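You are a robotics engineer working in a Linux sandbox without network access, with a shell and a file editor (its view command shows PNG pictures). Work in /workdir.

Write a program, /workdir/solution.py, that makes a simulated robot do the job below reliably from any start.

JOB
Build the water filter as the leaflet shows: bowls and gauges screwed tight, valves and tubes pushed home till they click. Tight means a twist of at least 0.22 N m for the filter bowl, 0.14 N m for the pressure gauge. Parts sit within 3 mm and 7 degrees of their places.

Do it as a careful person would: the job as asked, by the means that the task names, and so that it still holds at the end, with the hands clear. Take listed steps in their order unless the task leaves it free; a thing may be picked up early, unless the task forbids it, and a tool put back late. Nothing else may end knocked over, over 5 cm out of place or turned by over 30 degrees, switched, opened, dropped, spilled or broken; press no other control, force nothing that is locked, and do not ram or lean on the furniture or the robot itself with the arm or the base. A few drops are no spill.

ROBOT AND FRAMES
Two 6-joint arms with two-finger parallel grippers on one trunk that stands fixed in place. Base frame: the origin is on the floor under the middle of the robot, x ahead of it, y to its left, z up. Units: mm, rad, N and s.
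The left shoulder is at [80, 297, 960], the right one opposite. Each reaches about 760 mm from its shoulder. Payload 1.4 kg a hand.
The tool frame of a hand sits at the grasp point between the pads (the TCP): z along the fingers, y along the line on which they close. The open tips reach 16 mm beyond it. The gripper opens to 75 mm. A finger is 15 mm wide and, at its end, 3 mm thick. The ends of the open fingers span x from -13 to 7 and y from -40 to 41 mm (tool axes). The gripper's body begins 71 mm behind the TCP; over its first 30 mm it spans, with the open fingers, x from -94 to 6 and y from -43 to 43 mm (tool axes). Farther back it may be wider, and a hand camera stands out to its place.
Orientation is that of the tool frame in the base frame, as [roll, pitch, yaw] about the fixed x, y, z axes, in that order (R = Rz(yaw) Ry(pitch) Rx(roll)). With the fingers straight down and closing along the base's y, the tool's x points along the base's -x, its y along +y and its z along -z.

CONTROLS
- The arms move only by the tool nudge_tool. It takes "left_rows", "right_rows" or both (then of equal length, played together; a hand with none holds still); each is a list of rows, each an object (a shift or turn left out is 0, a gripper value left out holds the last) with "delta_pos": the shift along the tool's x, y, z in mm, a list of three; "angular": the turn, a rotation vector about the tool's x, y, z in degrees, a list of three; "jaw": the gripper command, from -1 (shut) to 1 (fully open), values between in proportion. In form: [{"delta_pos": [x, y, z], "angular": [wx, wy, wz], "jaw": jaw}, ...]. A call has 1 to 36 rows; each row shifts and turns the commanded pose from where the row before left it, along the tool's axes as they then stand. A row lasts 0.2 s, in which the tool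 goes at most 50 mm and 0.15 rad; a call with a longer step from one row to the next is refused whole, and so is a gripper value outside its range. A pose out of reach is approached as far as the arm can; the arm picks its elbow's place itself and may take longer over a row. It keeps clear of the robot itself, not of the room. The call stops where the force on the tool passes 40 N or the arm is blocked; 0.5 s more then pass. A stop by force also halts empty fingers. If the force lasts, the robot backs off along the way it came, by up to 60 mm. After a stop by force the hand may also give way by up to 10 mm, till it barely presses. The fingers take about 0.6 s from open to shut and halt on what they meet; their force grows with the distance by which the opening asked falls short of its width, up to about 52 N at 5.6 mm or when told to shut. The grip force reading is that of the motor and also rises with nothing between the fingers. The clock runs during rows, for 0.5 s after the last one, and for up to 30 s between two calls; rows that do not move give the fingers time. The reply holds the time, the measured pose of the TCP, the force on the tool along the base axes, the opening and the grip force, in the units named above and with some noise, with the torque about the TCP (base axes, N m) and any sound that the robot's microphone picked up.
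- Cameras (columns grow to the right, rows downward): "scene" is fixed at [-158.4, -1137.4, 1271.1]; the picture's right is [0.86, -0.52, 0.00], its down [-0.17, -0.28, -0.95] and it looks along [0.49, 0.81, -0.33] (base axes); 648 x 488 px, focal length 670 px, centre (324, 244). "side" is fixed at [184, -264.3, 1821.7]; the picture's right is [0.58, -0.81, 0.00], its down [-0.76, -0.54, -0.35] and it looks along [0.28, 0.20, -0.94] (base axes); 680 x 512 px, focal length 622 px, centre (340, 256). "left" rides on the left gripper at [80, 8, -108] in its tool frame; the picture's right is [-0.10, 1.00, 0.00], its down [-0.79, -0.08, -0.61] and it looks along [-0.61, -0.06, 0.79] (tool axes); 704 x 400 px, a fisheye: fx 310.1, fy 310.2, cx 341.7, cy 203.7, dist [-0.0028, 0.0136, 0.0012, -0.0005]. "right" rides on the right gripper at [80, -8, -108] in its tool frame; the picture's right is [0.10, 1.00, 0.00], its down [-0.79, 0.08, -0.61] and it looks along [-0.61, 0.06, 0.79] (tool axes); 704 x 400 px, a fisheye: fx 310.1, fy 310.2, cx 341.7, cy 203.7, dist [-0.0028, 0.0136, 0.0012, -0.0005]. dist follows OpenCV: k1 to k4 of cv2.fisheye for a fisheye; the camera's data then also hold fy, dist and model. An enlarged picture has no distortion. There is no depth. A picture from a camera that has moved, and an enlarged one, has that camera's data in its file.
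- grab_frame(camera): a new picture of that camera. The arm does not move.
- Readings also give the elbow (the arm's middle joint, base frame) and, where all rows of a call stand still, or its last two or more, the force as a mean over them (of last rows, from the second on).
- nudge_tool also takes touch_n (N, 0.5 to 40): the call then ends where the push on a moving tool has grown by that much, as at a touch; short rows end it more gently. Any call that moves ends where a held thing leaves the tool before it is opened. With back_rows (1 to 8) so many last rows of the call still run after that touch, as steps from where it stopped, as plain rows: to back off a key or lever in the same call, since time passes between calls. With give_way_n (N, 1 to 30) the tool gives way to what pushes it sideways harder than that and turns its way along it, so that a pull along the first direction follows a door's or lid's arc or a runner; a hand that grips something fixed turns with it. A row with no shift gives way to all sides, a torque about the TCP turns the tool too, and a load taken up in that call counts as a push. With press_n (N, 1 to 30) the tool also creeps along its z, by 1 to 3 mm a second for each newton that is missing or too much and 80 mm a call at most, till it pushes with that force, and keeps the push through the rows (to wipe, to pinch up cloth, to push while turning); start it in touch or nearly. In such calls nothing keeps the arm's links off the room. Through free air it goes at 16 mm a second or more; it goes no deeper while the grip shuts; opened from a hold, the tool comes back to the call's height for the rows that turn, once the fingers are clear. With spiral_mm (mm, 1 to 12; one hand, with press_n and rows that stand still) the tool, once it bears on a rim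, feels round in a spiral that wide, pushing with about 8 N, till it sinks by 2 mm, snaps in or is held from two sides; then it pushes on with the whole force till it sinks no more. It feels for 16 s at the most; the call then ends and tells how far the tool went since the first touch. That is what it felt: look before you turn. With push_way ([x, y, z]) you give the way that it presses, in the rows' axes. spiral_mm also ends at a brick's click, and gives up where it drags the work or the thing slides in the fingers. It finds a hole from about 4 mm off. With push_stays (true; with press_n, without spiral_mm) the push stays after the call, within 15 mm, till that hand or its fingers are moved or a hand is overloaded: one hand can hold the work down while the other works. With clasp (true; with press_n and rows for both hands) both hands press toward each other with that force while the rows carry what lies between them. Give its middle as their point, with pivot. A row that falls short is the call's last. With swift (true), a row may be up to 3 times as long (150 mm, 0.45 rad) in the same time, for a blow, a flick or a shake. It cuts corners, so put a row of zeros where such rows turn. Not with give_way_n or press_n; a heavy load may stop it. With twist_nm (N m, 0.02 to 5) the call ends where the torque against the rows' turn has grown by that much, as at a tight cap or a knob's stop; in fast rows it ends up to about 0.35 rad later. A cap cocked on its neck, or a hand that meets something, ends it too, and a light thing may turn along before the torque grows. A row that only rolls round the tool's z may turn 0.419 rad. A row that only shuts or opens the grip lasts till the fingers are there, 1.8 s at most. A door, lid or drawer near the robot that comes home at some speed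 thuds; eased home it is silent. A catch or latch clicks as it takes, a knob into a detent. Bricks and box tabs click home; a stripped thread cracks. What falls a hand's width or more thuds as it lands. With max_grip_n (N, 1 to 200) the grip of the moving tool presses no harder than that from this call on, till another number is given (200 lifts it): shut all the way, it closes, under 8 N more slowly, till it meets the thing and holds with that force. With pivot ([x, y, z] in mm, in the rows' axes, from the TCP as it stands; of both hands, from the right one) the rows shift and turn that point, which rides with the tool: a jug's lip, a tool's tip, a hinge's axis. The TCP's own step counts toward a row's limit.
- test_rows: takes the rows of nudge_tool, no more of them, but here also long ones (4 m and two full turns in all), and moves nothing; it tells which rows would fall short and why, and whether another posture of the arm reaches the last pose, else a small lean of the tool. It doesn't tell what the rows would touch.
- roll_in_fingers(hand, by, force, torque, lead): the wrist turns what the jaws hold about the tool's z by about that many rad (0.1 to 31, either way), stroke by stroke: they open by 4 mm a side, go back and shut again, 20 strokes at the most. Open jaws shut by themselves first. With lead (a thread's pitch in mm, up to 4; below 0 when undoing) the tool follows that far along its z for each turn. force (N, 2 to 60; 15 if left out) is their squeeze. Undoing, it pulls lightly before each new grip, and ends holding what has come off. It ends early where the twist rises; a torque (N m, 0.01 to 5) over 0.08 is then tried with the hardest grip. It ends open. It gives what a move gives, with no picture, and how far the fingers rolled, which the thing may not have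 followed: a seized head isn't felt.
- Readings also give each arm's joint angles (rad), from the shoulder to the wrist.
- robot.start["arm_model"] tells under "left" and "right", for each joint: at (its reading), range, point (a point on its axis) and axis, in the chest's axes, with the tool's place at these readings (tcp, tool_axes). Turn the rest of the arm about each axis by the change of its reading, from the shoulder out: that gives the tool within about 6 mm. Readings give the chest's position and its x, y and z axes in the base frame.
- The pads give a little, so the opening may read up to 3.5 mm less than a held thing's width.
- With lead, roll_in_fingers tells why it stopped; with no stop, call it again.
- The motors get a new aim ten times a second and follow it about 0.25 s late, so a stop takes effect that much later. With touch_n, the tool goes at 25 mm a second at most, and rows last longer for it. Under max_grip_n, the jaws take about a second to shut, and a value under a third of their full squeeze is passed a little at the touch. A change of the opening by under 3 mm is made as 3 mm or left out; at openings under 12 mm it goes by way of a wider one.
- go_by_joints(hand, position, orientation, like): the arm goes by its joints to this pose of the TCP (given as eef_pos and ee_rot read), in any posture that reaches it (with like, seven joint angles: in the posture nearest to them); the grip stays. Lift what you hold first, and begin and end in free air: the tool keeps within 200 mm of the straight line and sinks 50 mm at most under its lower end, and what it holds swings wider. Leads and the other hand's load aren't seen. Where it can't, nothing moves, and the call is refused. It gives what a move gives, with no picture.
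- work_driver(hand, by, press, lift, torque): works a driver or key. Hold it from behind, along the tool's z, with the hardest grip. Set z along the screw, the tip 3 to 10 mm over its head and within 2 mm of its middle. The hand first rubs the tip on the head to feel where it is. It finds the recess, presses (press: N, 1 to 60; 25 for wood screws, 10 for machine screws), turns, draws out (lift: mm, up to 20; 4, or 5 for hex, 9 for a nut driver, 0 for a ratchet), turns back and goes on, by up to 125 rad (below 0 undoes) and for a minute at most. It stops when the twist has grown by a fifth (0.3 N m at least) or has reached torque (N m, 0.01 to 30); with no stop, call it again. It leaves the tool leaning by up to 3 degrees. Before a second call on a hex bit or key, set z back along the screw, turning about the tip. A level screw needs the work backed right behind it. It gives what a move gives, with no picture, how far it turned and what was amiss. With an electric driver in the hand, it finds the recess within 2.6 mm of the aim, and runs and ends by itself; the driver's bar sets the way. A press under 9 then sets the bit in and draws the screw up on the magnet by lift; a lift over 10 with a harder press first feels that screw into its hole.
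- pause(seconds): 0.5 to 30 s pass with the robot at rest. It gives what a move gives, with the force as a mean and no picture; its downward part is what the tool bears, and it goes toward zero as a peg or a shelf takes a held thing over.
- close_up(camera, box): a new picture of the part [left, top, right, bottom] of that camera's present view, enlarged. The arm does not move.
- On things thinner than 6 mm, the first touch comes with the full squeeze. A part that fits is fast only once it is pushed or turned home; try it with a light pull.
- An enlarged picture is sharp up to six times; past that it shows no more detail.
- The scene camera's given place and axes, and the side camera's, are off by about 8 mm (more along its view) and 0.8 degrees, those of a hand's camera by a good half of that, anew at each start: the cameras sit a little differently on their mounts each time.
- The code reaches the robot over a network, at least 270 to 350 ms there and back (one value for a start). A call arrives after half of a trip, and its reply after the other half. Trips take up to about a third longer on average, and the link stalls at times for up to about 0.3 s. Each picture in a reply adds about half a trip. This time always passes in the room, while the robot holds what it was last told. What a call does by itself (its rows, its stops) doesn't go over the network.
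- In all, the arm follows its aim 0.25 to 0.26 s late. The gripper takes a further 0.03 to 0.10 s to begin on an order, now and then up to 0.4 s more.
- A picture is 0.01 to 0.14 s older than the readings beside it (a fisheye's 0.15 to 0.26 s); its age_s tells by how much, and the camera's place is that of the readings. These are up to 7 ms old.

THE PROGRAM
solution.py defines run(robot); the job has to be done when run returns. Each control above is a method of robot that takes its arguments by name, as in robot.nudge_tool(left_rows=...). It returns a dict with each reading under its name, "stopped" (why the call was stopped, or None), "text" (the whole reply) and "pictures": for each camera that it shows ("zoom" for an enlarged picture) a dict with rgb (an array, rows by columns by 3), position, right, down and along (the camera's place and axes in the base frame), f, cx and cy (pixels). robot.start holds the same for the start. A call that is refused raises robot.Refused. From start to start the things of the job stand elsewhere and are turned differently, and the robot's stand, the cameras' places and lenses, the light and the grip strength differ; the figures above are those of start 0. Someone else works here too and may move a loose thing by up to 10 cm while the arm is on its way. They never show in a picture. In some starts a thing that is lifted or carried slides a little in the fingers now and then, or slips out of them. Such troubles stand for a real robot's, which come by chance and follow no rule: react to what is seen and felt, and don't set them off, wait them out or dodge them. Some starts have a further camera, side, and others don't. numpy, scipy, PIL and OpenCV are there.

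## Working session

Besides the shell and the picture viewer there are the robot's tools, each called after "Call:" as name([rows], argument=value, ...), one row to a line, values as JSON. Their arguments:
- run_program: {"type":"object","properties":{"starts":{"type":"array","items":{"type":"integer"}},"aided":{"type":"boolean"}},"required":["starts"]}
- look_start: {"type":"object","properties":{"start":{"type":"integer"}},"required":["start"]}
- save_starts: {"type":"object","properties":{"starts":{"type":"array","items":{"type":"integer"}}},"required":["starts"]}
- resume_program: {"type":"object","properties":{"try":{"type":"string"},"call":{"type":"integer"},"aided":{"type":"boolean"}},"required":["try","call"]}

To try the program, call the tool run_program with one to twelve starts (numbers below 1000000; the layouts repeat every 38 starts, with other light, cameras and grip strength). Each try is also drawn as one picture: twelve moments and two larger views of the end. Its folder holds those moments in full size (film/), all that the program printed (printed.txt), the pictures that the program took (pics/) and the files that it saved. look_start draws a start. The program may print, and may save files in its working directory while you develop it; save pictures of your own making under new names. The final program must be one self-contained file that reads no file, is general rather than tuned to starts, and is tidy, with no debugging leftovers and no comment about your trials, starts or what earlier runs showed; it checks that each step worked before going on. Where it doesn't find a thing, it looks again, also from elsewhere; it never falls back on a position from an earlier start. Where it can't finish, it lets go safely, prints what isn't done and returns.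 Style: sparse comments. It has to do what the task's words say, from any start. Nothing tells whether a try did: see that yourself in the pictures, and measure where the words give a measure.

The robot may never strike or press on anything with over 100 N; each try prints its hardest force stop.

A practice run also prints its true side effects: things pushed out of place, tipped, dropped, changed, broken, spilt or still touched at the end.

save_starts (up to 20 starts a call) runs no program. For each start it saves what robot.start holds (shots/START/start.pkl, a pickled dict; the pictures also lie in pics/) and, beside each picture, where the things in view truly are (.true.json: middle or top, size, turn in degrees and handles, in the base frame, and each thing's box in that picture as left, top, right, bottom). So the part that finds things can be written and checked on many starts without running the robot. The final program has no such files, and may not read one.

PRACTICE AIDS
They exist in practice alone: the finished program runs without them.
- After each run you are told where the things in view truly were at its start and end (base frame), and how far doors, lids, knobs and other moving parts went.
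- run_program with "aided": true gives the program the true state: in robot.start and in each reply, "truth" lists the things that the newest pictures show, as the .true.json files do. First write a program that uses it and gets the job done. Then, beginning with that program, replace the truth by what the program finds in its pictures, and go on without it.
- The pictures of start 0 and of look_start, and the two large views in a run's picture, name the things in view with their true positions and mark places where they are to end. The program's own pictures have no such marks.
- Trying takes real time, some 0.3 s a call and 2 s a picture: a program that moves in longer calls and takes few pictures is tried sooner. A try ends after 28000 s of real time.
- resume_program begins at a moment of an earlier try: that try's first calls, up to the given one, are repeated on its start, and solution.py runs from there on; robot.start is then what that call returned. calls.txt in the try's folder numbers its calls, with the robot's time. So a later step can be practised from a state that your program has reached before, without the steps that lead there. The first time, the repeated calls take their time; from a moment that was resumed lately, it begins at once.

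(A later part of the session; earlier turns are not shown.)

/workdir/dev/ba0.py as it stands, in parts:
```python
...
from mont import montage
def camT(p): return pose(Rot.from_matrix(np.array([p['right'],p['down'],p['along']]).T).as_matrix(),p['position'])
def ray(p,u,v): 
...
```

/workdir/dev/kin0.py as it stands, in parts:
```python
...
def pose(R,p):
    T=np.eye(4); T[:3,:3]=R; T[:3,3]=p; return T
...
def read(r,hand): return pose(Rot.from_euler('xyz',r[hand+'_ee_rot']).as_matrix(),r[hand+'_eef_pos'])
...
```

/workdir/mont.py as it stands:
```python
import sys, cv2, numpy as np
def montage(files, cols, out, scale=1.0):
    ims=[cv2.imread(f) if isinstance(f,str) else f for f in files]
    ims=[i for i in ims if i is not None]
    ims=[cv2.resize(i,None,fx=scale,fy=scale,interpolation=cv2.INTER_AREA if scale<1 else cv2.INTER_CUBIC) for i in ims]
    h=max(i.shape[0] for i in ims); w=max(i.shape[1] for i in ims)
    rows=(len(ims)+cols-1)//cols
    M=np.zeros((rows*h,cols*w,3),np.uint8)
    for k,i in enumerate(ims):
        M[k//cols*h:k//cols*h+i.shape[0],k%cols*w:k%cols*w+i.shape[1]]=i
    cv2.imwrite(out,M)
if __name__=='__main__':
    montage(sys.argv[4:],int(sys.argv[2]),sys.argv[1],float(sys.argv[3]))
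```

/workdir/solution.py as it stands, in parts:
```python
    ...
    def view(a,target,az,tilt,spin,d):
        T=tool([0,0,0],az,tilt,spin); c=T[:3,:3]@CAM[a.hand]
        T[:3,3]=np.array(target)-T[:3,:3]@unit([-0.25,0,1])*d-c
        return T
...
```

View /tmp/m.png

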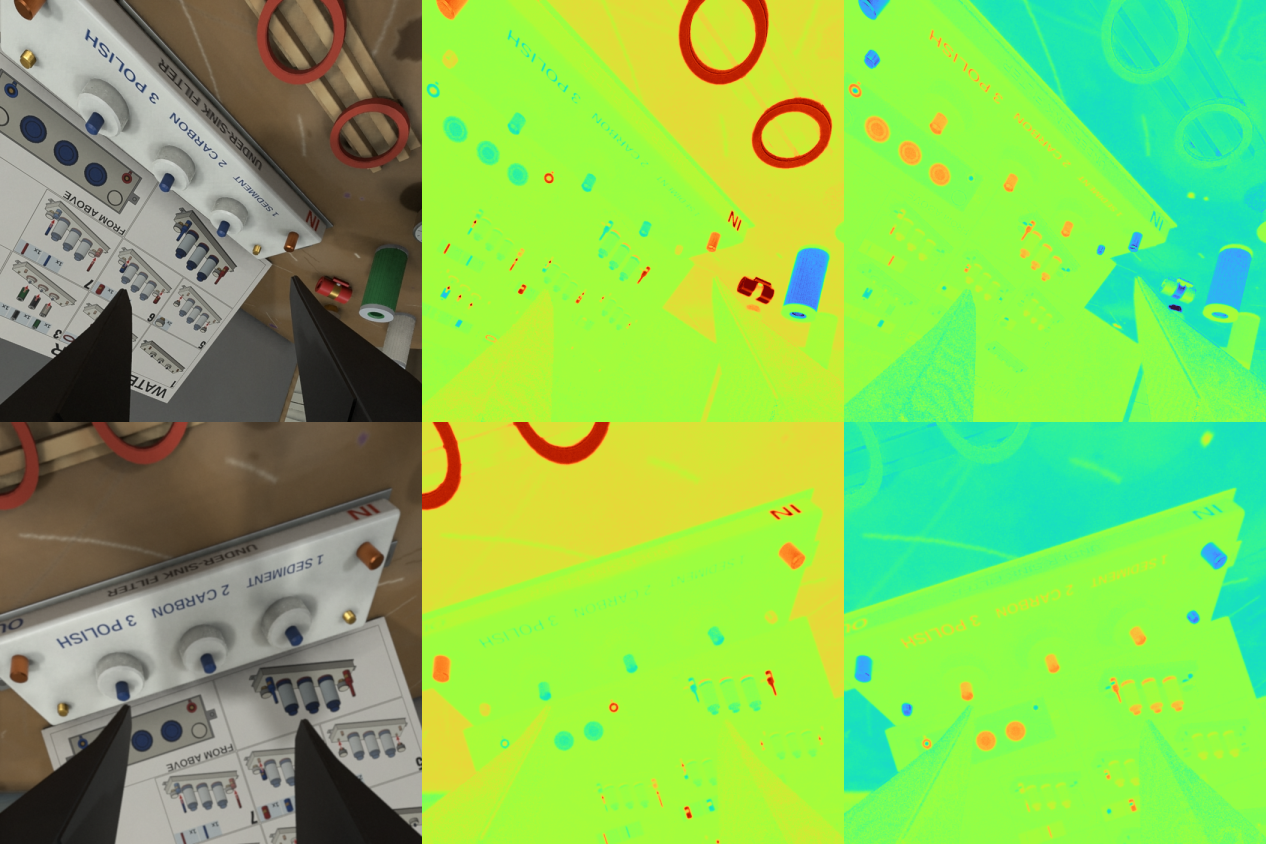

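```bash
cd /workdir/dev; cat > p0_base.py <<'EOF'
"""Builds the water filter: gaskets, cartridges, bowls, gauges, valves, tubes. Units are mm, rad and N."""
import itertools

import cv2
import numpy as np
from scipy.spatial import ConvexHull
from scipy.spatial.transform import Rotation

DEG = np.pi / 180
BENCH = 740.0
X, Y, Z = np.eye(3)


class Trouble(Exception):
    """A step did not work out; the caller looks again and retries."""


# ---------------------------------------------------------------- poses

def unit(v):
    v = np.asarray(v, float)
    return v / np.maximum(np.linalg.norm(v, axis=-1, keepdims=True), 1e-12)


def norm(v):
    return np.linalg.norm(v, axis=-1)


def wrap(a):
    return (a + np.pi) % (2 * np.pi) - np.pi


def shift(x=0.0, y=0.0, z=0.0):
    p = np.stack(np.broadcast_arrays(x, y, z), -1)
    T = np.tile(np.eye(4), p.shape[:-1] + (1, 1))
    T[..., :3, 3] = p
    return T


def turn(axis, a):
    a = np.asarray(a, float)
    i, j = (axis + 1) % 3, (axis + 2) % 3
    T = np.tile(np.eye(4), a.shape + (1, 1))
    T[..., i, i] = T[..., j, j] = np.cos(a)
    T[..., j, i], T[..., i, j] = np.sin(a), -np.sin(a)
    return T


def rx(a):
    return turn(0, a)


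def ry(a):
    return turn(1, a)


def rz(a):
    return turn(2, a)


def inv(T):
    return np.linalg.inv(T)


def apply(T, p):
    return np.asarray(p, float) @ np.swapaxes(T[..., :3, :3], -1, -2) + (T[:3, 3] if T.ndim == 2 else T[..., None, :3, 3])


def motion(d, pivot=(0, 0, 0)):
    """The pose change of a shift d[:3] and a rotation vector d[3:] about the pivot."""
    T = np.eye(4)
    T[:3, :3] = Rotation.from_rotvec(d[3:]).as_matrix()
    T[:3, 3] = d[:3] + np.asarray(pivot, float) - T[:3, :3] @ pivot
    return T


def between(A, B):
    """Shift and rotation vector, in outer axes, that take pose A to pose B."""
    return np.r_[B[:3, 3] - A[:3, 3], Rotation.from_matrix(B[:3, :3] @ A[:3, :3].T).as_rotvec()]


def moved(T, d):
    return motion(np.asarray(d, float), T[:3, 3]) @ T


def spread(mm, deg, axes=None):
    """Covariance of a pose change, from standard deviations along the given axes."""
    S = np.diag(np.r_[np.broadcast_to(mm, 3), np.broadcast_to(deg, 3) * DEG] ** 2.0)
    if axes is None:
        return S
    B = np.kron(np.eye(2), axes[:3, :3])
    return B @ S @ B.T


def grid(*axes):
    return [a.ravel() for a in np.meshgrid(*axes, indexing='ij')]


EOF
cat > p1_vision.py <<'EOF'
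# ---------------------------------------------------------------- shapes

# log(red / green), log(blue / green), log(brightness)
PAINT = {k: np.array(v) for k, v in dict(
    white=(0, -0.02, 5.2), steel=(0, 0, 4.6), grey=(-0.02, 0.03, 5.0), dark=(0, 0, 3.4), bench=(0.24, -0.36, 4.5),
    wood=(0.18, -0.32, 4.9), blue=(-0.38, 0.55, 4.2), azure=(-0.6, 0.65, 4.4), red=(1.05, -0.06, 4.2),
    rubber=(0.85, -0.19, 4.4), green=(-0.66, -0.52, 3.9), copper=(0.55, -0.55, 4.3), brass=(0.22, -0.7, 4.5),
    glass=(-0.06, 0.03, 4.6), case=(0.1, -0.15, 4.3), paper=(0.04, -0.08, 4.9)).items()}
WEIGHT = np.array([1, 1, 0.25], np.float32)


class Rod:
    """A cylinder or ring along z."""

    def __init__(self, r, z0, z1, paint, at=(0, 0), bore=0.0, seen=True):
        self.r, self.z0, self.z1, self.bore, self.seen = r, z0, z1, bore, seen
        self.at, self.paint = np.array([*at, 0.0]), PAINT[paint]
        self.middle, self.radius = self.at + Z * (z0 + z1) / 2, np.hypot(r, (z1 - z0) / 2)

    def hit(self, eye, rays):
        o = eye - self.at
        a = rays[:, 0] ** 2 + rays[:, 1] ** 2 + 1e-12
        mid = -(rays[:, :2] @ o[:2]) / a
        miss = o[:2] @ o[:2] - a * mid ** 2
        half = np.sqrt(np.maximum(self.r ** 2 - miss, 0) / a)
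        ends = (np.array([[self.z0], [self.z1]]) - o[2]) / (rays[:, 2] + 1e-12)
        near, far = np.maximum(mid - half, ends.min(0)), np.minimum(mid + half, ends.max(0))
        if self.bore:
            half = np.sqrt(np.maximum(self.bore ** 2 - miss, 0) / a)
            near = np.where(abs(near - mid) < half, mid + half, near)
        return np.where((near < far) & (near > 0), near, np.inf)

    def outline(self, eye, step):
        """Points on edges that may show, with their tangents and outward directions."""
        parts = []
        for r, side in ((self.r, 1), (self.bore, -1)):
            if r:
                a = np.linspace(0, 2 * np.pi, int(np.clip(6.3 * r / step, 16, 72)), endpoint=False)
                out = np.c_[np.cos(a), np.sin(a), 0 * a]
                parts += [np.c_[self.at + r * out + z * Z, np.cross(Z, out), side * out] for z in (self.z0, self.z1)]
        o, length = eye - self.at, self.z1 - self.z0
        if norm(o[:2]) > self.r and length > 3:
            n = int(np.clip(length / step, 4, 30))
            z = self.z0 + (np.arange(n)[:, None] + 0.5) / n * length
            for side in (1, -1):
                a = np.arctan2(o[1], o[0]) + side * np.arccos(self.r / norm(o[:2]))
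                out = np.array([np.cos(a), np.sin(a), 0])
                parts.append(np.c_[self.at + self.r * out + z * Z, np.tile(np.r_[Z, out], (n, 1))])
        return np.vstack(parts)

    def gap(self, p):
        a = np.hypot(p[..., 0] - self.at[0], p[..., 1] - self.at[1]) - self.r
        b = np.maximum(self.z0 - p[..., 2], p[..., 2] - self.z1)
        return np.hypot(np.maximum(a, 0), np.maximum(b, 0)) + np.minimum(np.maximum(a, b), 0)


class Block:
    """A convex solid given by its corners."""

    def __init__(self, corners, paint, seen=True):
        c = self.corners = np.array(corners, float)
        hull = ConvexHull(c)
        self.planes = np.unique(hull.equations.round(5), axis=0)
        self.paint, self.seen, self.edges = PAINT[paint], seen, []
        self.middle = c.mean(0)
        self.radius = norm(c - self.middle).max()
        for i, others in enumerate(hull.neighbors):
            for k, j in enumerate(others):
                m, n = hull.equations[[i, j], :3]
                if i < j and m @ n < 0.9999:
                    self.edges.append((*c[np.delete(hull.simplices[i], k)], m, n))

    def hit(self, eye, rays):
        rate = rays @ self.planes[:, :3].T + 1e-12
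        t = -(self.planes @ np.r_[eye, 1]) / rate
        near, far = np.where(rate < 0, t, -np.inf).max(1), np.where(rate > 0, t, np.inf).min(1)
        return np.where((near < far) & (near > 0), near, np.inf)

    def outline(self, eye, step):
        parts = [np.zeros((0, 9))]
        for a, b, m, n in self.edges:
            if ((eye - a) @ m) * ((eye - a) @ n) < 0:
                k = int(np.clip(norm(b - a) / step, 2, 40))
                u = (np.arange(k)[:, None] + 0.5) / k
                parts.append(np.c_[a + u * (b - a), np.tile(np.r_[unit(b - a), m + n], (k, 1))])
        return np.vstack(parts)

    def gap(self, p):
        return (p @ self.planes[:, :3].T + self.planes[:, 3]).max(-1)


def box(x, y, z, paint, seen=True):
    return Block(list(itertools.product(x, y, z)), paint, seen)


class Body:
    """Solids that share one pose."""

    def __init__(self, solids, T=None):
        self.solids, self.T = solids, T
        self.middle = np.mean([s.middle for s in solids], 0)
        self.radius = max(norm(s.middle - self.middle) + s.radius for s in solids)

    def at(self, T):
        return Body(self.solids, T)

    def gap(self, points):
        p = apply(inv(self.T), points)
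        return np.min([s.gap(p) for s in self.solids], 0)


def cast(eye, rays, bodies):
    """Distance and paint of what each ray meets first."""
    depth = np.where(rays[:, 2] < 0, (BENCH - 30 - eye[2]) / np.minimum(rays[:, 2], -1e-6), 1e6)
    paint = np.tile(PAINT['bench'], (len(rays), 1))
    for body in bodies:
        v = apply(body.T, body.middle) - eye
        some = np.flatnonzero(v @ v - (rays @ v) ** 2 < body.radius ** 2)
        if len(some):
            o, d = apply(inv(body.T), eye), rays[some] @ body.T[:3, :3]
            for solid in body.solids:
                t = solid.hit(o, d)
                nearer = t < depth[some]
                depth[some[nearer]], paint[some[nearer]] = t[nearer], solid.paint
    return depth, paint


# ---------------------------------------------------------------- seeing

def tint(rgb):
    v = np.log(rgb + np.float32(8))
    return np.stack([v[..., 0] - v[..., 1], v[..., 2] - v[..., 1], (v[..., 0] + v[..., 1] + v[..., 2]) / 3], -1)


def sample(image, uv):
    uv = np.ascontiguousarray(uv, np.float32)
    return cv2.remap(image, uv, None, cv2.INTER_LINEAR, borderMode=cv2.BORDER_REPLICATE)


def likeness(inner, outer, paint, behind):
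    """How well (0 to 1) the tints on both sides of an edge fit the expected ones."""
    want, got = ((paint - behind) * WEIGHT).astype(np.float32), (inner - outer) * WEIGHT
    along = np.einsum('...i,...i->...', got, want)
    size = np.sqrt(np.einsum('...i,...i->...', got, got)) + 1e-6
    full = norm(want)
    off = (inner[..., 0] - paint[..., 0]) ** 2 + (inner[..., 1] - paint[..., 1]) ** 2
    slack = (0.14 + 0.3 * norm(paint[..., :2])) ** 2
    return np.clip(along / (full * size), 0, 1) * np.minimum(size / (0.7 * full), 1) * np.exp(-off / (2 * slack))


class Fit:
    def __init__(self, change=None, share=0.0, count=0, cov=None):
        self.change = np.eye(4) if change is None else change
        self.share, self.count, self.cov = share, count, cov


class View:
    """An undistorted picture and the pose of its camera."""

    def __init__(self, picture, T, balance=1.0):
        self.f, self.centre, self.T = picture['f'], np.array([picture['cx'], picture['cy']]), T
        self.rgb = cv2.GaussianBlur(picture['rgb'].astype(np.float32), (0, 0), 0.8) * np.float32(balance)
        self.tint = tint(self.rgb)
        self.size = np.array(self.rgb.shape[1::-1])

    def pixel(self, points):
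        p = apply(inv(self.T), points)
        return self.centre + self.f * p[..., :2] / np.maximum(p[..., 2:], 1.0)

    def shows(self, uv, border=4):
        return np.all((uv > border) & (uv < self.size - 1 - border), -1)

    def rays(self, uv):
        d = (np.asarray(uv, float) - self.centre) / self.f
        return unit(np.concatenate([d, np.ones_like(d[..., :1])], -1) @ self.T[:3, :3].T)

    def on_level(self, uv, z):
        d = self.rays(uv)
        return self.T[:3, 3] + d * (z - self.T[2, 3]) / np.minimum(d[..., 2:], -1e-3)

    def edges(self, bodies, others, spacing=6):
        """The bodies' visible edges: points, outward directions, their paint and the paint behind."""
        eye, rows = self.T[:3, 3], [np.zeros((0, 12))]
        for body in bodies:
            o, R = apply(inv(body.T), eye), body.T[:3, :3]
            for solid in body.solids:
                if solid.seen:
                    e = solid.outline(o, spacing * norm(o - solid.middle) / self.f)
                    rows.append(np.c_[apply(body.T, e[:, :3]), e[:, 3:6] @ R.T, e[:, 6:] @ R.T,
                                      np.tile(solid.paint, (len(e), 1))])
        rows = np.vstack(rows)
        points, tangent, out, paint = np.split(rows[self.shows(self.pixel(rows[:, :3]))], 4, 1)
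        far = norm(points - eye)
        side = unit(np.cross(points - eye, tangent))
        side *= np.sign(np.sum(side * out, 1))[:, None]
        beside = points + side * np.maximum(0.5, 1.5 * far / self.f)[:, None]
        depth, behind = cast(eye, unit(np.vstack([beside, points - 0.1 * side]) - eye), [*bodies, *others])
        depth, behind = depth.reshape(2, -1), behind[:len(points)]
        keep = (depth[0] > far - 4) & (depth[1] > far - 3) & (norm((paint - behind) * WEIGHT) > 0.2)
        return points[keep], side[keep], paint[keep], behind[keep]

    def flow(self, points, pivot):
        """Pixel motion of points for small pose changes about the pivot."""
        R = self.T[:3, :3]
        p = (points - self.T[:3, 3]) @ R
        A = (R.T[:2] - p[:, :2, None] / p[:, 2, None, None] * R.T[2]) * (self.f / p[:, 2, None, None])
        return np.concatenate([A, np.cross((points - pivot)[:, None], A)], 2)

    def match(self, uv, normal, paint, behind, width):
        inner, outer = sample(self.tint, uv - width * normal), sample(self.tint, uv + width * normal)
        return likeness(inner, outer, paint, behind) * self.shows(uv, 1)

    def search(self, bodies, others, pivot, prior):
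        """A coarse pose change, found by sampling the prior and narrowing down."""
        points, side, paint, behind = self.edges(bodies, others)
        if len(points) < 10:
            return np.zeros(6)
        rng = np.random.default_rng(0)
        some = rng.permutation(len(points))[:160]
        points, side, paint, behind = points[some], side[some], paint[some], behind[some]
        uv, J = self.pixel(points), self.flow(points, pivot)
        normal = unit(self.pixel(points + 0.1 * side) - uv)
        root = np.linalg.cholesky(prior + 1e-12 * np.eye(6))
        reach = np.sqrt(np.mean(np.sum((J @ root) ** 2, 2)))
        best, scale, count = np.zeros((1, 6)), 1.2, 2500
        while True:
            tries = np.vstack([best, best[rng.integers(len(best), size=count)]
                               + scale * rng.standard_normal((count, 6)) @ root.T])
            at = uv + (tries @ J.reshape(-1, 6).T).reshape(len(tries), -1, 2)
            score = self.match(at, normal, paint, behind, np.clip(0.4 * reach * scale, 2.5, 10)).mean(1)
            score -= 0.002 * np.sum(np.linalg.solve(root, tries.T) ** 2, 0)
            best, scale, count = tries[np.argsort(-score)[:12]], scale * 0.55, 600
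            if reach * scale < 1.5:
                return best[0]

    def offsets(self, points, side, paint, behind, reach):
        """How far (pixels, outward) the picture's edges lie from the expected ones, and how alike they are."""
        uv = self.pixel(points)
        normal = unit(self.pixel(points + 0.1 * side) - uv)
        s = np.arange(-reach - 4, reach + 4.1)
        line, along = uv[:, None] + s[:, None] * normal[:, None], normal[:, None, ::-1] * [1, -1]
        rgb = sum(sample(self.rgb, line + k * along) for k in (-1, 0, 1)) / 3
        t = tint(rgb)
        like = likeness(t[:, 1:-7], t[:, 7:-1], paint[:, None], behind[:, None])
        slope = rgb[:, 2:] - rgb[:, :-2]
        sharp = norm((t[:, 5:-3] - t[:, 3:-5]) * WEIGHT)
        k = np.argmax(like ** 2 * np.sqrt(sharp) * np.exp(-0.5 * (s[4:-4] / reach) ** 2), 1)
        i = np.arange(len(k))
        near = k[:, None] + np.arange(7)
        rise = np.einsum('nkc,nc->nk', slope[i[:, None], near], rgb[i, k + 7] - rgb[i, k + 1])
        rise = np.maximum(rise - 0.35 * rise.max(1, keepdims=True), 0) + 1e-9
        return np.sum(rise * s[near + 1], 1) / rise.sum(1), like[i, k], normal

    def fit(self, bodies, others, pivot, prior, coarse=True):
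        """The common pose change that lays the bodies' edges onto the picture's."""
        d = self.search(bodies, others, pivot, prior) if coarse else np.zeros(6)
        stiff = inv(prior + 1e-12 * np.eye(6))
        for reach in (10, 7, 4, 3, 3):
            change = motion(d, pivot)
            points, side, paint, behind = self.edges([b.at(change @ b.T) for b in bodies], others)
            if len(points) < 10:
                return Fit()
            off, like, normal = self.offsets(points, side, paint, behind, reach)
            J = np.einsum('ni,nij->nj', normal, self.flow(points, pivot + d[:3]))
            step = np.zeros(6)
            for soft in np.maximum(reach * np.array([0.6, 0.4, 0.25, 0.2]), 0.7):
                w = (like > 0.25) * like / (1 + ((off - J @ step) / soft) ** 2) ** 2 / 2.0
                H = J.T @ (w[:, None] * J) + stiff
                step = np.linalg.solve(H, J.T @ (w * off) - stiff @ d)
            d = d + step
        good = (abs(off - J @ step) < 1.5 + self.f / 2000) & (like > 0.35)
        return Fit(motion(d, pivot), good.mean(), int(good.sum()), inv(H))


EOF
cat > dv.py <<'EOF'
import glob, os, pickle, sys, time
_here=os.path.dirname(os.path.abspath(__file__))
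for _f in sorted(glob.glob(_here+'/p[0-9]*.py')):
    exec(compile(open(_f).read(),_f,'exec'))
sys.path.insert(0,_here+'/..')
from mont import montage
np.set_printoptions(suppress=True,precision=2,linewidth=170)
def camT(p):
    T=np.eye(4); T[:3,:3]=Rotation.from_matrix(np.array([p['right'],p['down'],p['along']]).T).as_matrix(); T[:3,3]=p['position']; return T
def draw(view,bodies,others=(),im=None,label=None):
    im=np.clip(view.rgb[:,:,::-1],0,255).astype(np.uint8).copy() if im is None else im
    P,s,a,b=view.edges(bodies,others)
    if len(P):
        off,like,n=view.offsets(P,s,a,b,3)
        for uv,o,l in zip(view.pixel(P),off,like):
            cv2.circle(im,tuple(int(x) for x in np.round(uv*16)),20,(0,255,0) if abs(o)<1.5 and l>0.35 else (255,0,255),-1,cv2.LINE_AA,4)
    if label is not None: cv2.putText(im,str(label),(5,25),0,0.8,(0,255,255),2)
    return im
EOF
cat > ba1.py <<'EOF'
from dv import *
log=pickle.load(open('../runs/005_start0/log.pkl','rb'))
G=dict(nx=10,ny=80,nr=6,nz0=46,nz1=60,nr2=4.5,nz2=62,cx=-32,cy=148,cr=6.5,cz=48,top=30,bx=28,by=148,br=5,bz=42,px0=-58,px1=58,py=178,pz=3,gr=28,gi=21,gx=-150,gz0=12,gz1=18,neck=20.5)
def model(g):
    g=type('G',(),g)
    S=[box((-55,55),(-175,175),(g.pz,g.top),'white',False),box((g.px0,g.px1),(-g.py,g.py),(0,g.pz),'steel')]
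    for y in (-g.ny,0,g.ny): S+=[Rod(g.neck,g.top,g.nz0,'white',(g.nx,y)),Rod(g.nr,g.nz0,g.nz1,'blue',(g.nx,y)),Rod(g.nr2,g.nz1,g.nz2,'blue',(g.nx,y))]
    for s in (1,-1): S+=[Rod(g.cr,g.top,g.cz,'copper',(g.cx,s*g.cy)),Rod(g.br,g.top,g.bz,'brass',(g.bx,s*g.by))]
    for y in (-88,0,88): S+=[Rod(g.gr,g.gz0,g.gz1,'rubber',(g.gx,y),g.gi)]
    S+=[Block([(x,y,z) for y in (-195,195) for x,z in ((85,0),(215,250),(220,0))],'white',False)]
    return Body(S,shift(565,-15,740))
if __name__=='__main__':
    M=model(G); ims=[]; out={}
    for i,e in enumerate(log):
        if e['tag']!='man': continue
        v=View(e['pic'],camT(e['pic'])); t0=time.time()
        F=v.fit([M],[],v.T[:3,3],spread(8,2.5)); T0=v.T; v.T=inv(F.change)@v.T
        print(i,round(F.share,2),F.count,between(T0,v.T)/[1,1,1,DEG,DEG,DEG],round(time.time()-t0,2)); out[i]=v.T
        if i%10==0: ims.append(draw(v,[M],label=i))
    montage(ims,3,'/tmp/m.png',0.7); pickle.dump(out,open('/tmp/poses.pkl','wb'))
EOF
python3 ba1.py
```

```text
0 0.68 163 [14.48  4.14  4.81  5.76  3.84 -0.82] 0.15
1 0.62 331 [11.53 -6.58  4.69  6.04  2.68 -0.87] 0.13
2 0.83 322 [ 9.95  3.17 -8.87  4.37  2.49 -1.26] 0.12
3 0.63 291 [ 1.58 -8.24 -4.32  5.14  2.43 -0.38] 0.12
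4 0.6 277 [ 7.59 -2.19  4.54  4.98  3.09 -0.95] 0.13
5 0.73 289 [  6.95  10.77 -13.17   5.43   0.54  -1.09] 0.11
6 0.71 306 [  9.59   3.51 -10.09   4.51   2.66   0.18] 0.11
7 0.71 344 [ 7.19 -6.51 -2.09  5.38  3.24  0.05] 0.11
8 0.66 327 [ 8.86  7.41 -0.93  4.98  3.14  0.49] 0.11
9 0.74 347 [7.58 2.93 7.05 6.21 0.7  1.15] 0.1
10 0.67 296 [10.99 -1.06 -1.42  3.36  4.13 -0.4 ] 0.11
11 0.74 212 [14.93 -0.81 -6.75  3.97  4.11 -0.89] 0.11
12 0.73 339 [10.26 -2.88  2.71  4.69  3.92 -1.05] 0.12
13 0.72 378 [5.99 3.64 3.9  4.85 3.59 0.82] 0.12
14 0.56 225 [  7.46 -10.52  -2.39   6.71   1.5   -0.84] 0.11
15 0.71 289 [ 8.73 -4.92  3.34  6.31  2.16 -0.66] 0.11
16 0.67 240 [ 8.23 12.02 -7.38  5.78  1.44 -0.62] 0.11
17 0.63 297 [6.42 0.6  2.22 4.69 4.15 0.13] 0.12
18 0.57 277 [10.97 -6.28 -0.28  5.5   2.67 -0.69] 0.12
19 0.72 331 [11.81 -2.03  0.53  4.38  3.47 -1.24] 0.12
20 0.71 265 [10.86  3.56  4.35  6.11  1.05 -1.2 ] 0.13
21 0.68 366 [ 9.68  1.92 -5.85  3.57  3.33  0.47] 0.13
22 0.67 282 [9.76 2.62 1.52 4.34 3.84 0.  ] 0.14
23 0.56 273 [ 8.84 -9.01  1.32  6.26  2.05 -0.77] 0.13
24 0.66 309 [ 9.65 -3.66  4.65  6.03  2.36 -0.52] 0.14
25 0.72 232 [14.04  0.72 -5.46  4.47  4.34 -0.89] 0.13
26 0.75 403 [6.26 1.31 3.97 4.97 3.62 0.46] 0.13
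27 0.72 359 [10.9  -5.53  5.51  6.01  2.27 -0.59] 0.15
28 0.79 386 [ 7.96 -7.93  0.61  6.37  1.41  0.04] 0.14
29 0.65 285 [ 8.48 -5.88 -0.03  5.89  2.88 -0.84] 0.13
32 0.76 256 [18.33 -7.74 -5.23  0.03  5.49 -2.91] 0.14
33 0.75 176 [ 19.45 -10.34  -2.51  -0.85   5.07  -2.38] 0.14
34 0.64 309 [ 8.1   4.35  3.7   0.8   8.41 -1.53] 0.14
35 0.66 313 [11.04 -2.8  -1.43  0.    6.55 -2.63] 0.14
36 0.63 344 [ 9.65 -3.67 -9.68 -0.39  6.3  -2.59] 0.14
37 0.53 173 [  9.01  -7.68 -18.22  -1.26   5.51  -2.87] 0.14
38 0.61 274 [  6.58  -6.   -13.6   -1.67   5.19  -3.  ] 0.13
39 0.63 313 [ 7.24 -3.92 -8.5  -1.28  5.52 -2.98] 0.14
40 0.74 377 [11.19 -5.09 -8.28 -0.82  5.58 -2.51] 0.14
41 0.61 296 [  2.84  -0.19 -12.14  -0.48   6.82  -2.67] 0.13
42 0.65 192 [14.39 -6.52 -0.94 -0.47  6.26 -2.25] 0.14
43 0.71 294 [16.55 -5.83  0.92 -1.85  4.72 -2.62] 0.14
44 0.65 278 [12.45 -3.78 -5.81 -1.16  5.37 -2.24] 0.14
45 0.71 272 [18.14 -4.16 -4.03  0.11  6.12 -2.52] 0.13
46 0.64 298 [  6.27  -3.18 -11.75  -0.78   6.85  -3.  ] 0.14
47 0.67 241 [  1.04  -0.84 -10.19  -0.98   6.61  -2.25] 0.12
48 0.65 261 [14.57 -6.16 -0.3  -0.76  5.53 -2.53] 0.15
49 0.74 233 [16.8  -6.88 -7.11 -1.87  3.53 -2.49] 0.13
50 0.73 240 [19.05 -4.14  1.75 -0.94  6.91 -2.45] 0.13
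51 0.7 181 [19.11 -5.73  3.4  -0.96  6.38 -2.86] 0.14
52 0.7 266 [17.78 -3.48 -2.67 -0.46  5.96 -2.46] 0.13
53 0.72 374 [ 10.28  -2.02 -11.9   -0.27   5.94  -2.52] 0.13
54 0.69 287 [18.12 -8.57 -9.58 -0.93  5.04 -2.8 ] 0.15
55 0.7 261 [ 5.84  4.77  5.91  0.16  8.03 -2.04] 0.14
56 0.7 347 [ 20.63 -12.26  -6.25  -0.94   4.85  -1.99] 0.14
57 0.61 213 [  7.29  -7.49 -12.12  -1.96   4.13  -2.94] 0.13
58 0.69 382 [15.19 -6.72 -2.25 -1.11  4.81 -2.18] 0.14
59 0.64 296 [ 1.29  3.36 -7.37  0.16  7.5  -2.18] 0.14
60 0.7 364 [ 8.86 -2.87 -3.62 -0.51  6.37 -2.73] 0.14
61 0.64 349 [ 11.77  -3.2  -15.81  -0.14   6.66  -2.45] 0.14
```

View /tmp/m.png

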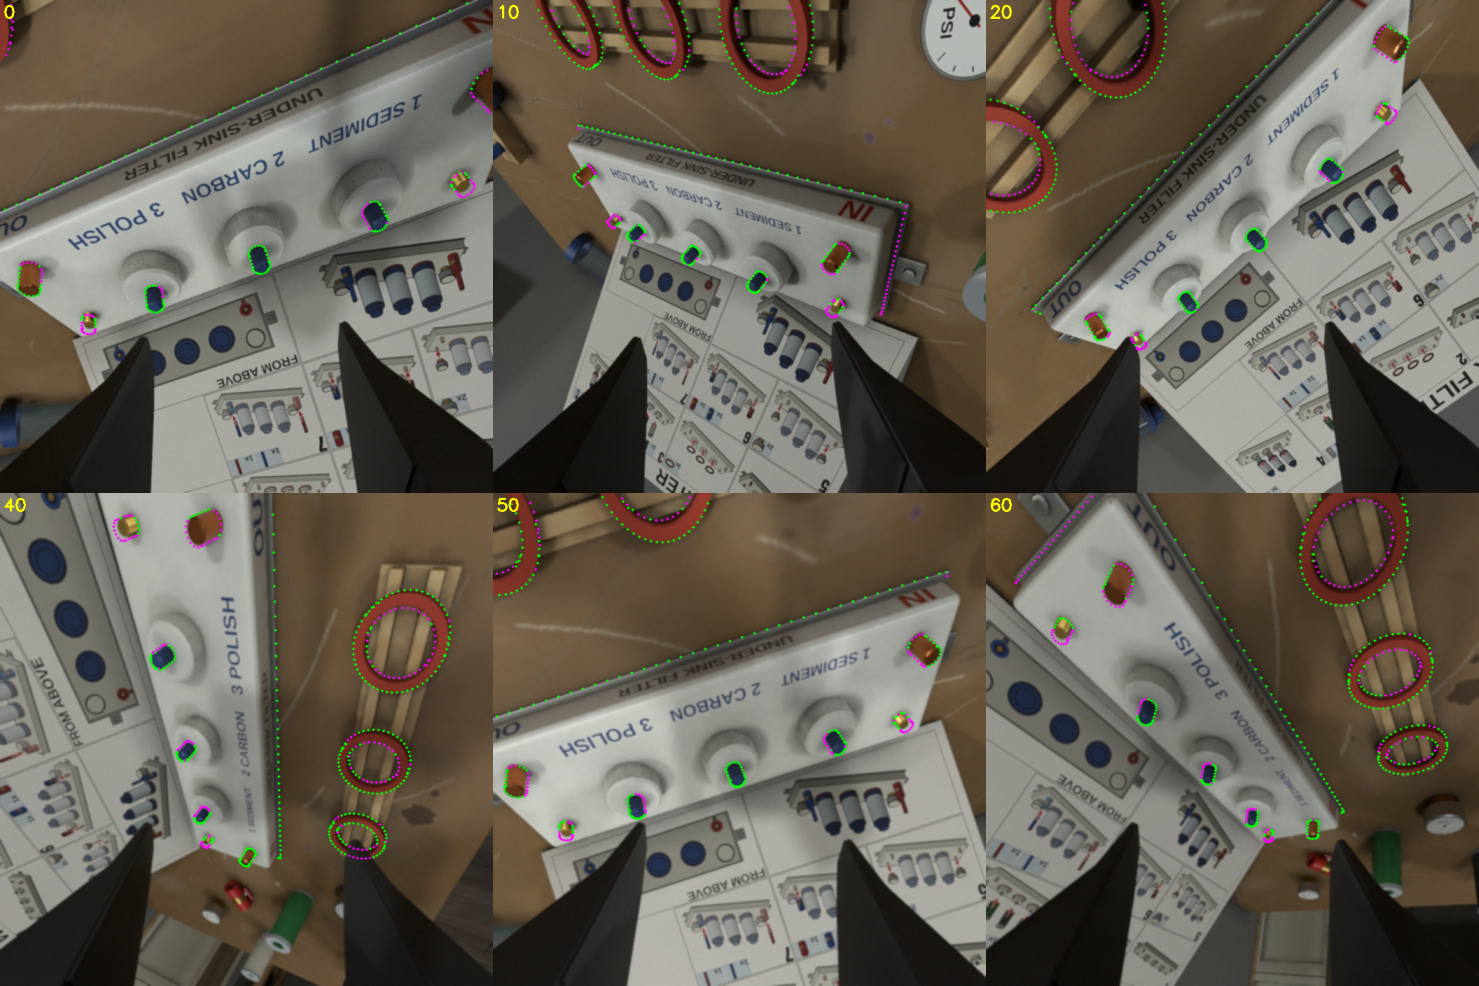

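```bash
cd /workdir/dev; cat > geo.py <<'EOF'
from dv import *
from scipy.spatial import cKDTree
def refine(model,G,free,obs,iters=(8,6,4,3,3),verbose=True,sd=3.0):
    """obs: list of dict(view,T,others,prior); model(G)->solids"""
    G=dict(G)
    for reach in iters:
        S0=model(G); eps=0.02
        Sk=[model({**G,k:G[k]+eps}) for k in free]
        H=np.eye(len(free))/sd**2; g=np.zeros(len(free)); back=[]; res=[]
        for o in obs:
            v=o['view']; P,s,a,b=v.edges([Body(S0,o['T'])],o['others'])
            if len(P)<15: back.append(None); continue
            off,like,n=v.offsets(P,s,a,b,reach); uv=v.pixel(P)
            piv=o.get('pivot',o['T'][:3,3])
            Jp=np.einsum('ni,nij->nj',n,v.flow(P,piv))
            Jg=np.zeros((len(P),len(free)))
            eye=apply(inv(o['T']),v.T[:3,3])
            for k,S in enumerate(Sk):
                Q=apply(o['T'],np.vstack([x.outline(eye,6*norm(eye-x0.middle)/v.f)[:,:3] for x,x0 in zip(S,S0) if x.seen]))
                dd,j=cKDTree(Q).query(P); Jg[:,k]=np.where(dd<4*eps,np.sum((v.pixel(Q[j])-uv)*n,1)/eps,0)
            w=(like>0.25)*like/(1+(off/max(reach*0.4,0.8))**2)**2
            A=Jp.T@(w[:,None]*Jp)+inv(o['prior']); B=Jp.T@(w[:,None]*Jg); c=Jp.T@(w*off)
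            H+=Jg.T@(w[:,None]*Jg)-B.T@inv(A)@B; g+=Jg.T@(w*off)-B.T@inv(A)@c
            back.append((A,B,c,piv)); res.append(off[like>0.35])
        x=np.linalg.solve(H,g)
        for k,dx in zip(free,x): G[k]=G[k]+dx
        for o,bk in zip(obs,back):
            if bk: A,B,c,piv=bk; o['T']=motion(np.linalg.solve(A,c-B@x),piv)@o['T']; o['cov']=inv(A)
        res=np.concatenate(res)
        if verbose: print(reach,'med',np.median(abs(res)).round(2),'in',np.mean(abs(res)<1).round(2))
    print({k:(round(float(G[k]),2),round(float(s),2)) for k,s in zip(free,np.sqrt(np.diag(inv(H))))})
    return G
EOF
cat > ba2.py <<'EOF'
from geo import *
import ba1
log=ba1.log; poses=pickle.load(open('/tmp/poses.pkl','rb'))
M0=shift(565,-15,740)
obs=[dict(view=View(log[i]['pic'],T),T=M0.copy(),others=[],prior=spread(20,5),i=i) for i,T in poses.items()]
free=[k for k in ba1.G if k not in('gx','px1','neck','gz1','pz')]
G=refine(lambda g:ba1.model(g).solids,ba1.G,free,obs,iters=(8,8,6,6,4,4,3,3,3,3))
pickle.dump({o['i']:M0@inv(o['T'])@o['view'].T for o in obs},open('/tmp/poses2.pkl','wb'))
ims=[draw(o['view'],[Body(ba1.model(G).solids,o['T'])]) for o in obs[2::15]]
montage(ims,2,'/tmp/m.png',1)
EOF
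time python3 ba2.py
```

```text
8 med 0.85 in 0.54
8 med 0.39 in 0.8
6 med 0.33 in 0.87
6 med 0.3 in 0.88
4 med 0.3 in 0.89
4 med 0.29 in 0.89
3 med 0.28 in 0.89
3 med 0.28 in 0.89
3 med 0.27 in 0.89
3 med 0.27 in 0.89
{'nx': (8.53, 0.04), 'ny': (80.04, 0.02), 'nr': (5.58, 0.01), 'nz0': (48.34, 0.07), 'nz1': (62.35, 0.06), 'nr2': (5.65, 0.01), 'nz2': (62.3, 0.07), 'cx': (-32.69, 0.03), 'cy': (148.05, 0.03), 'cr': (6.08, 0.01), 'cz': (48.67, 0.06), 'top': (28.66, 0.06), 'bx': (29.19, 0.04), 'by': (148.02, 0.03), 'br': (4.86, 0.01), 'bz': (37.82, 0.08), 'px0': (-57.29, 0.03), 'py': (179.48, 0.04), 'gr': (27.96, 0.01), 'gi': (21.9, 0.01), 'gz0': (12.42, 0.03)}
real	0m57.861s
user	0m56.381s
sys	0m0.996s
```

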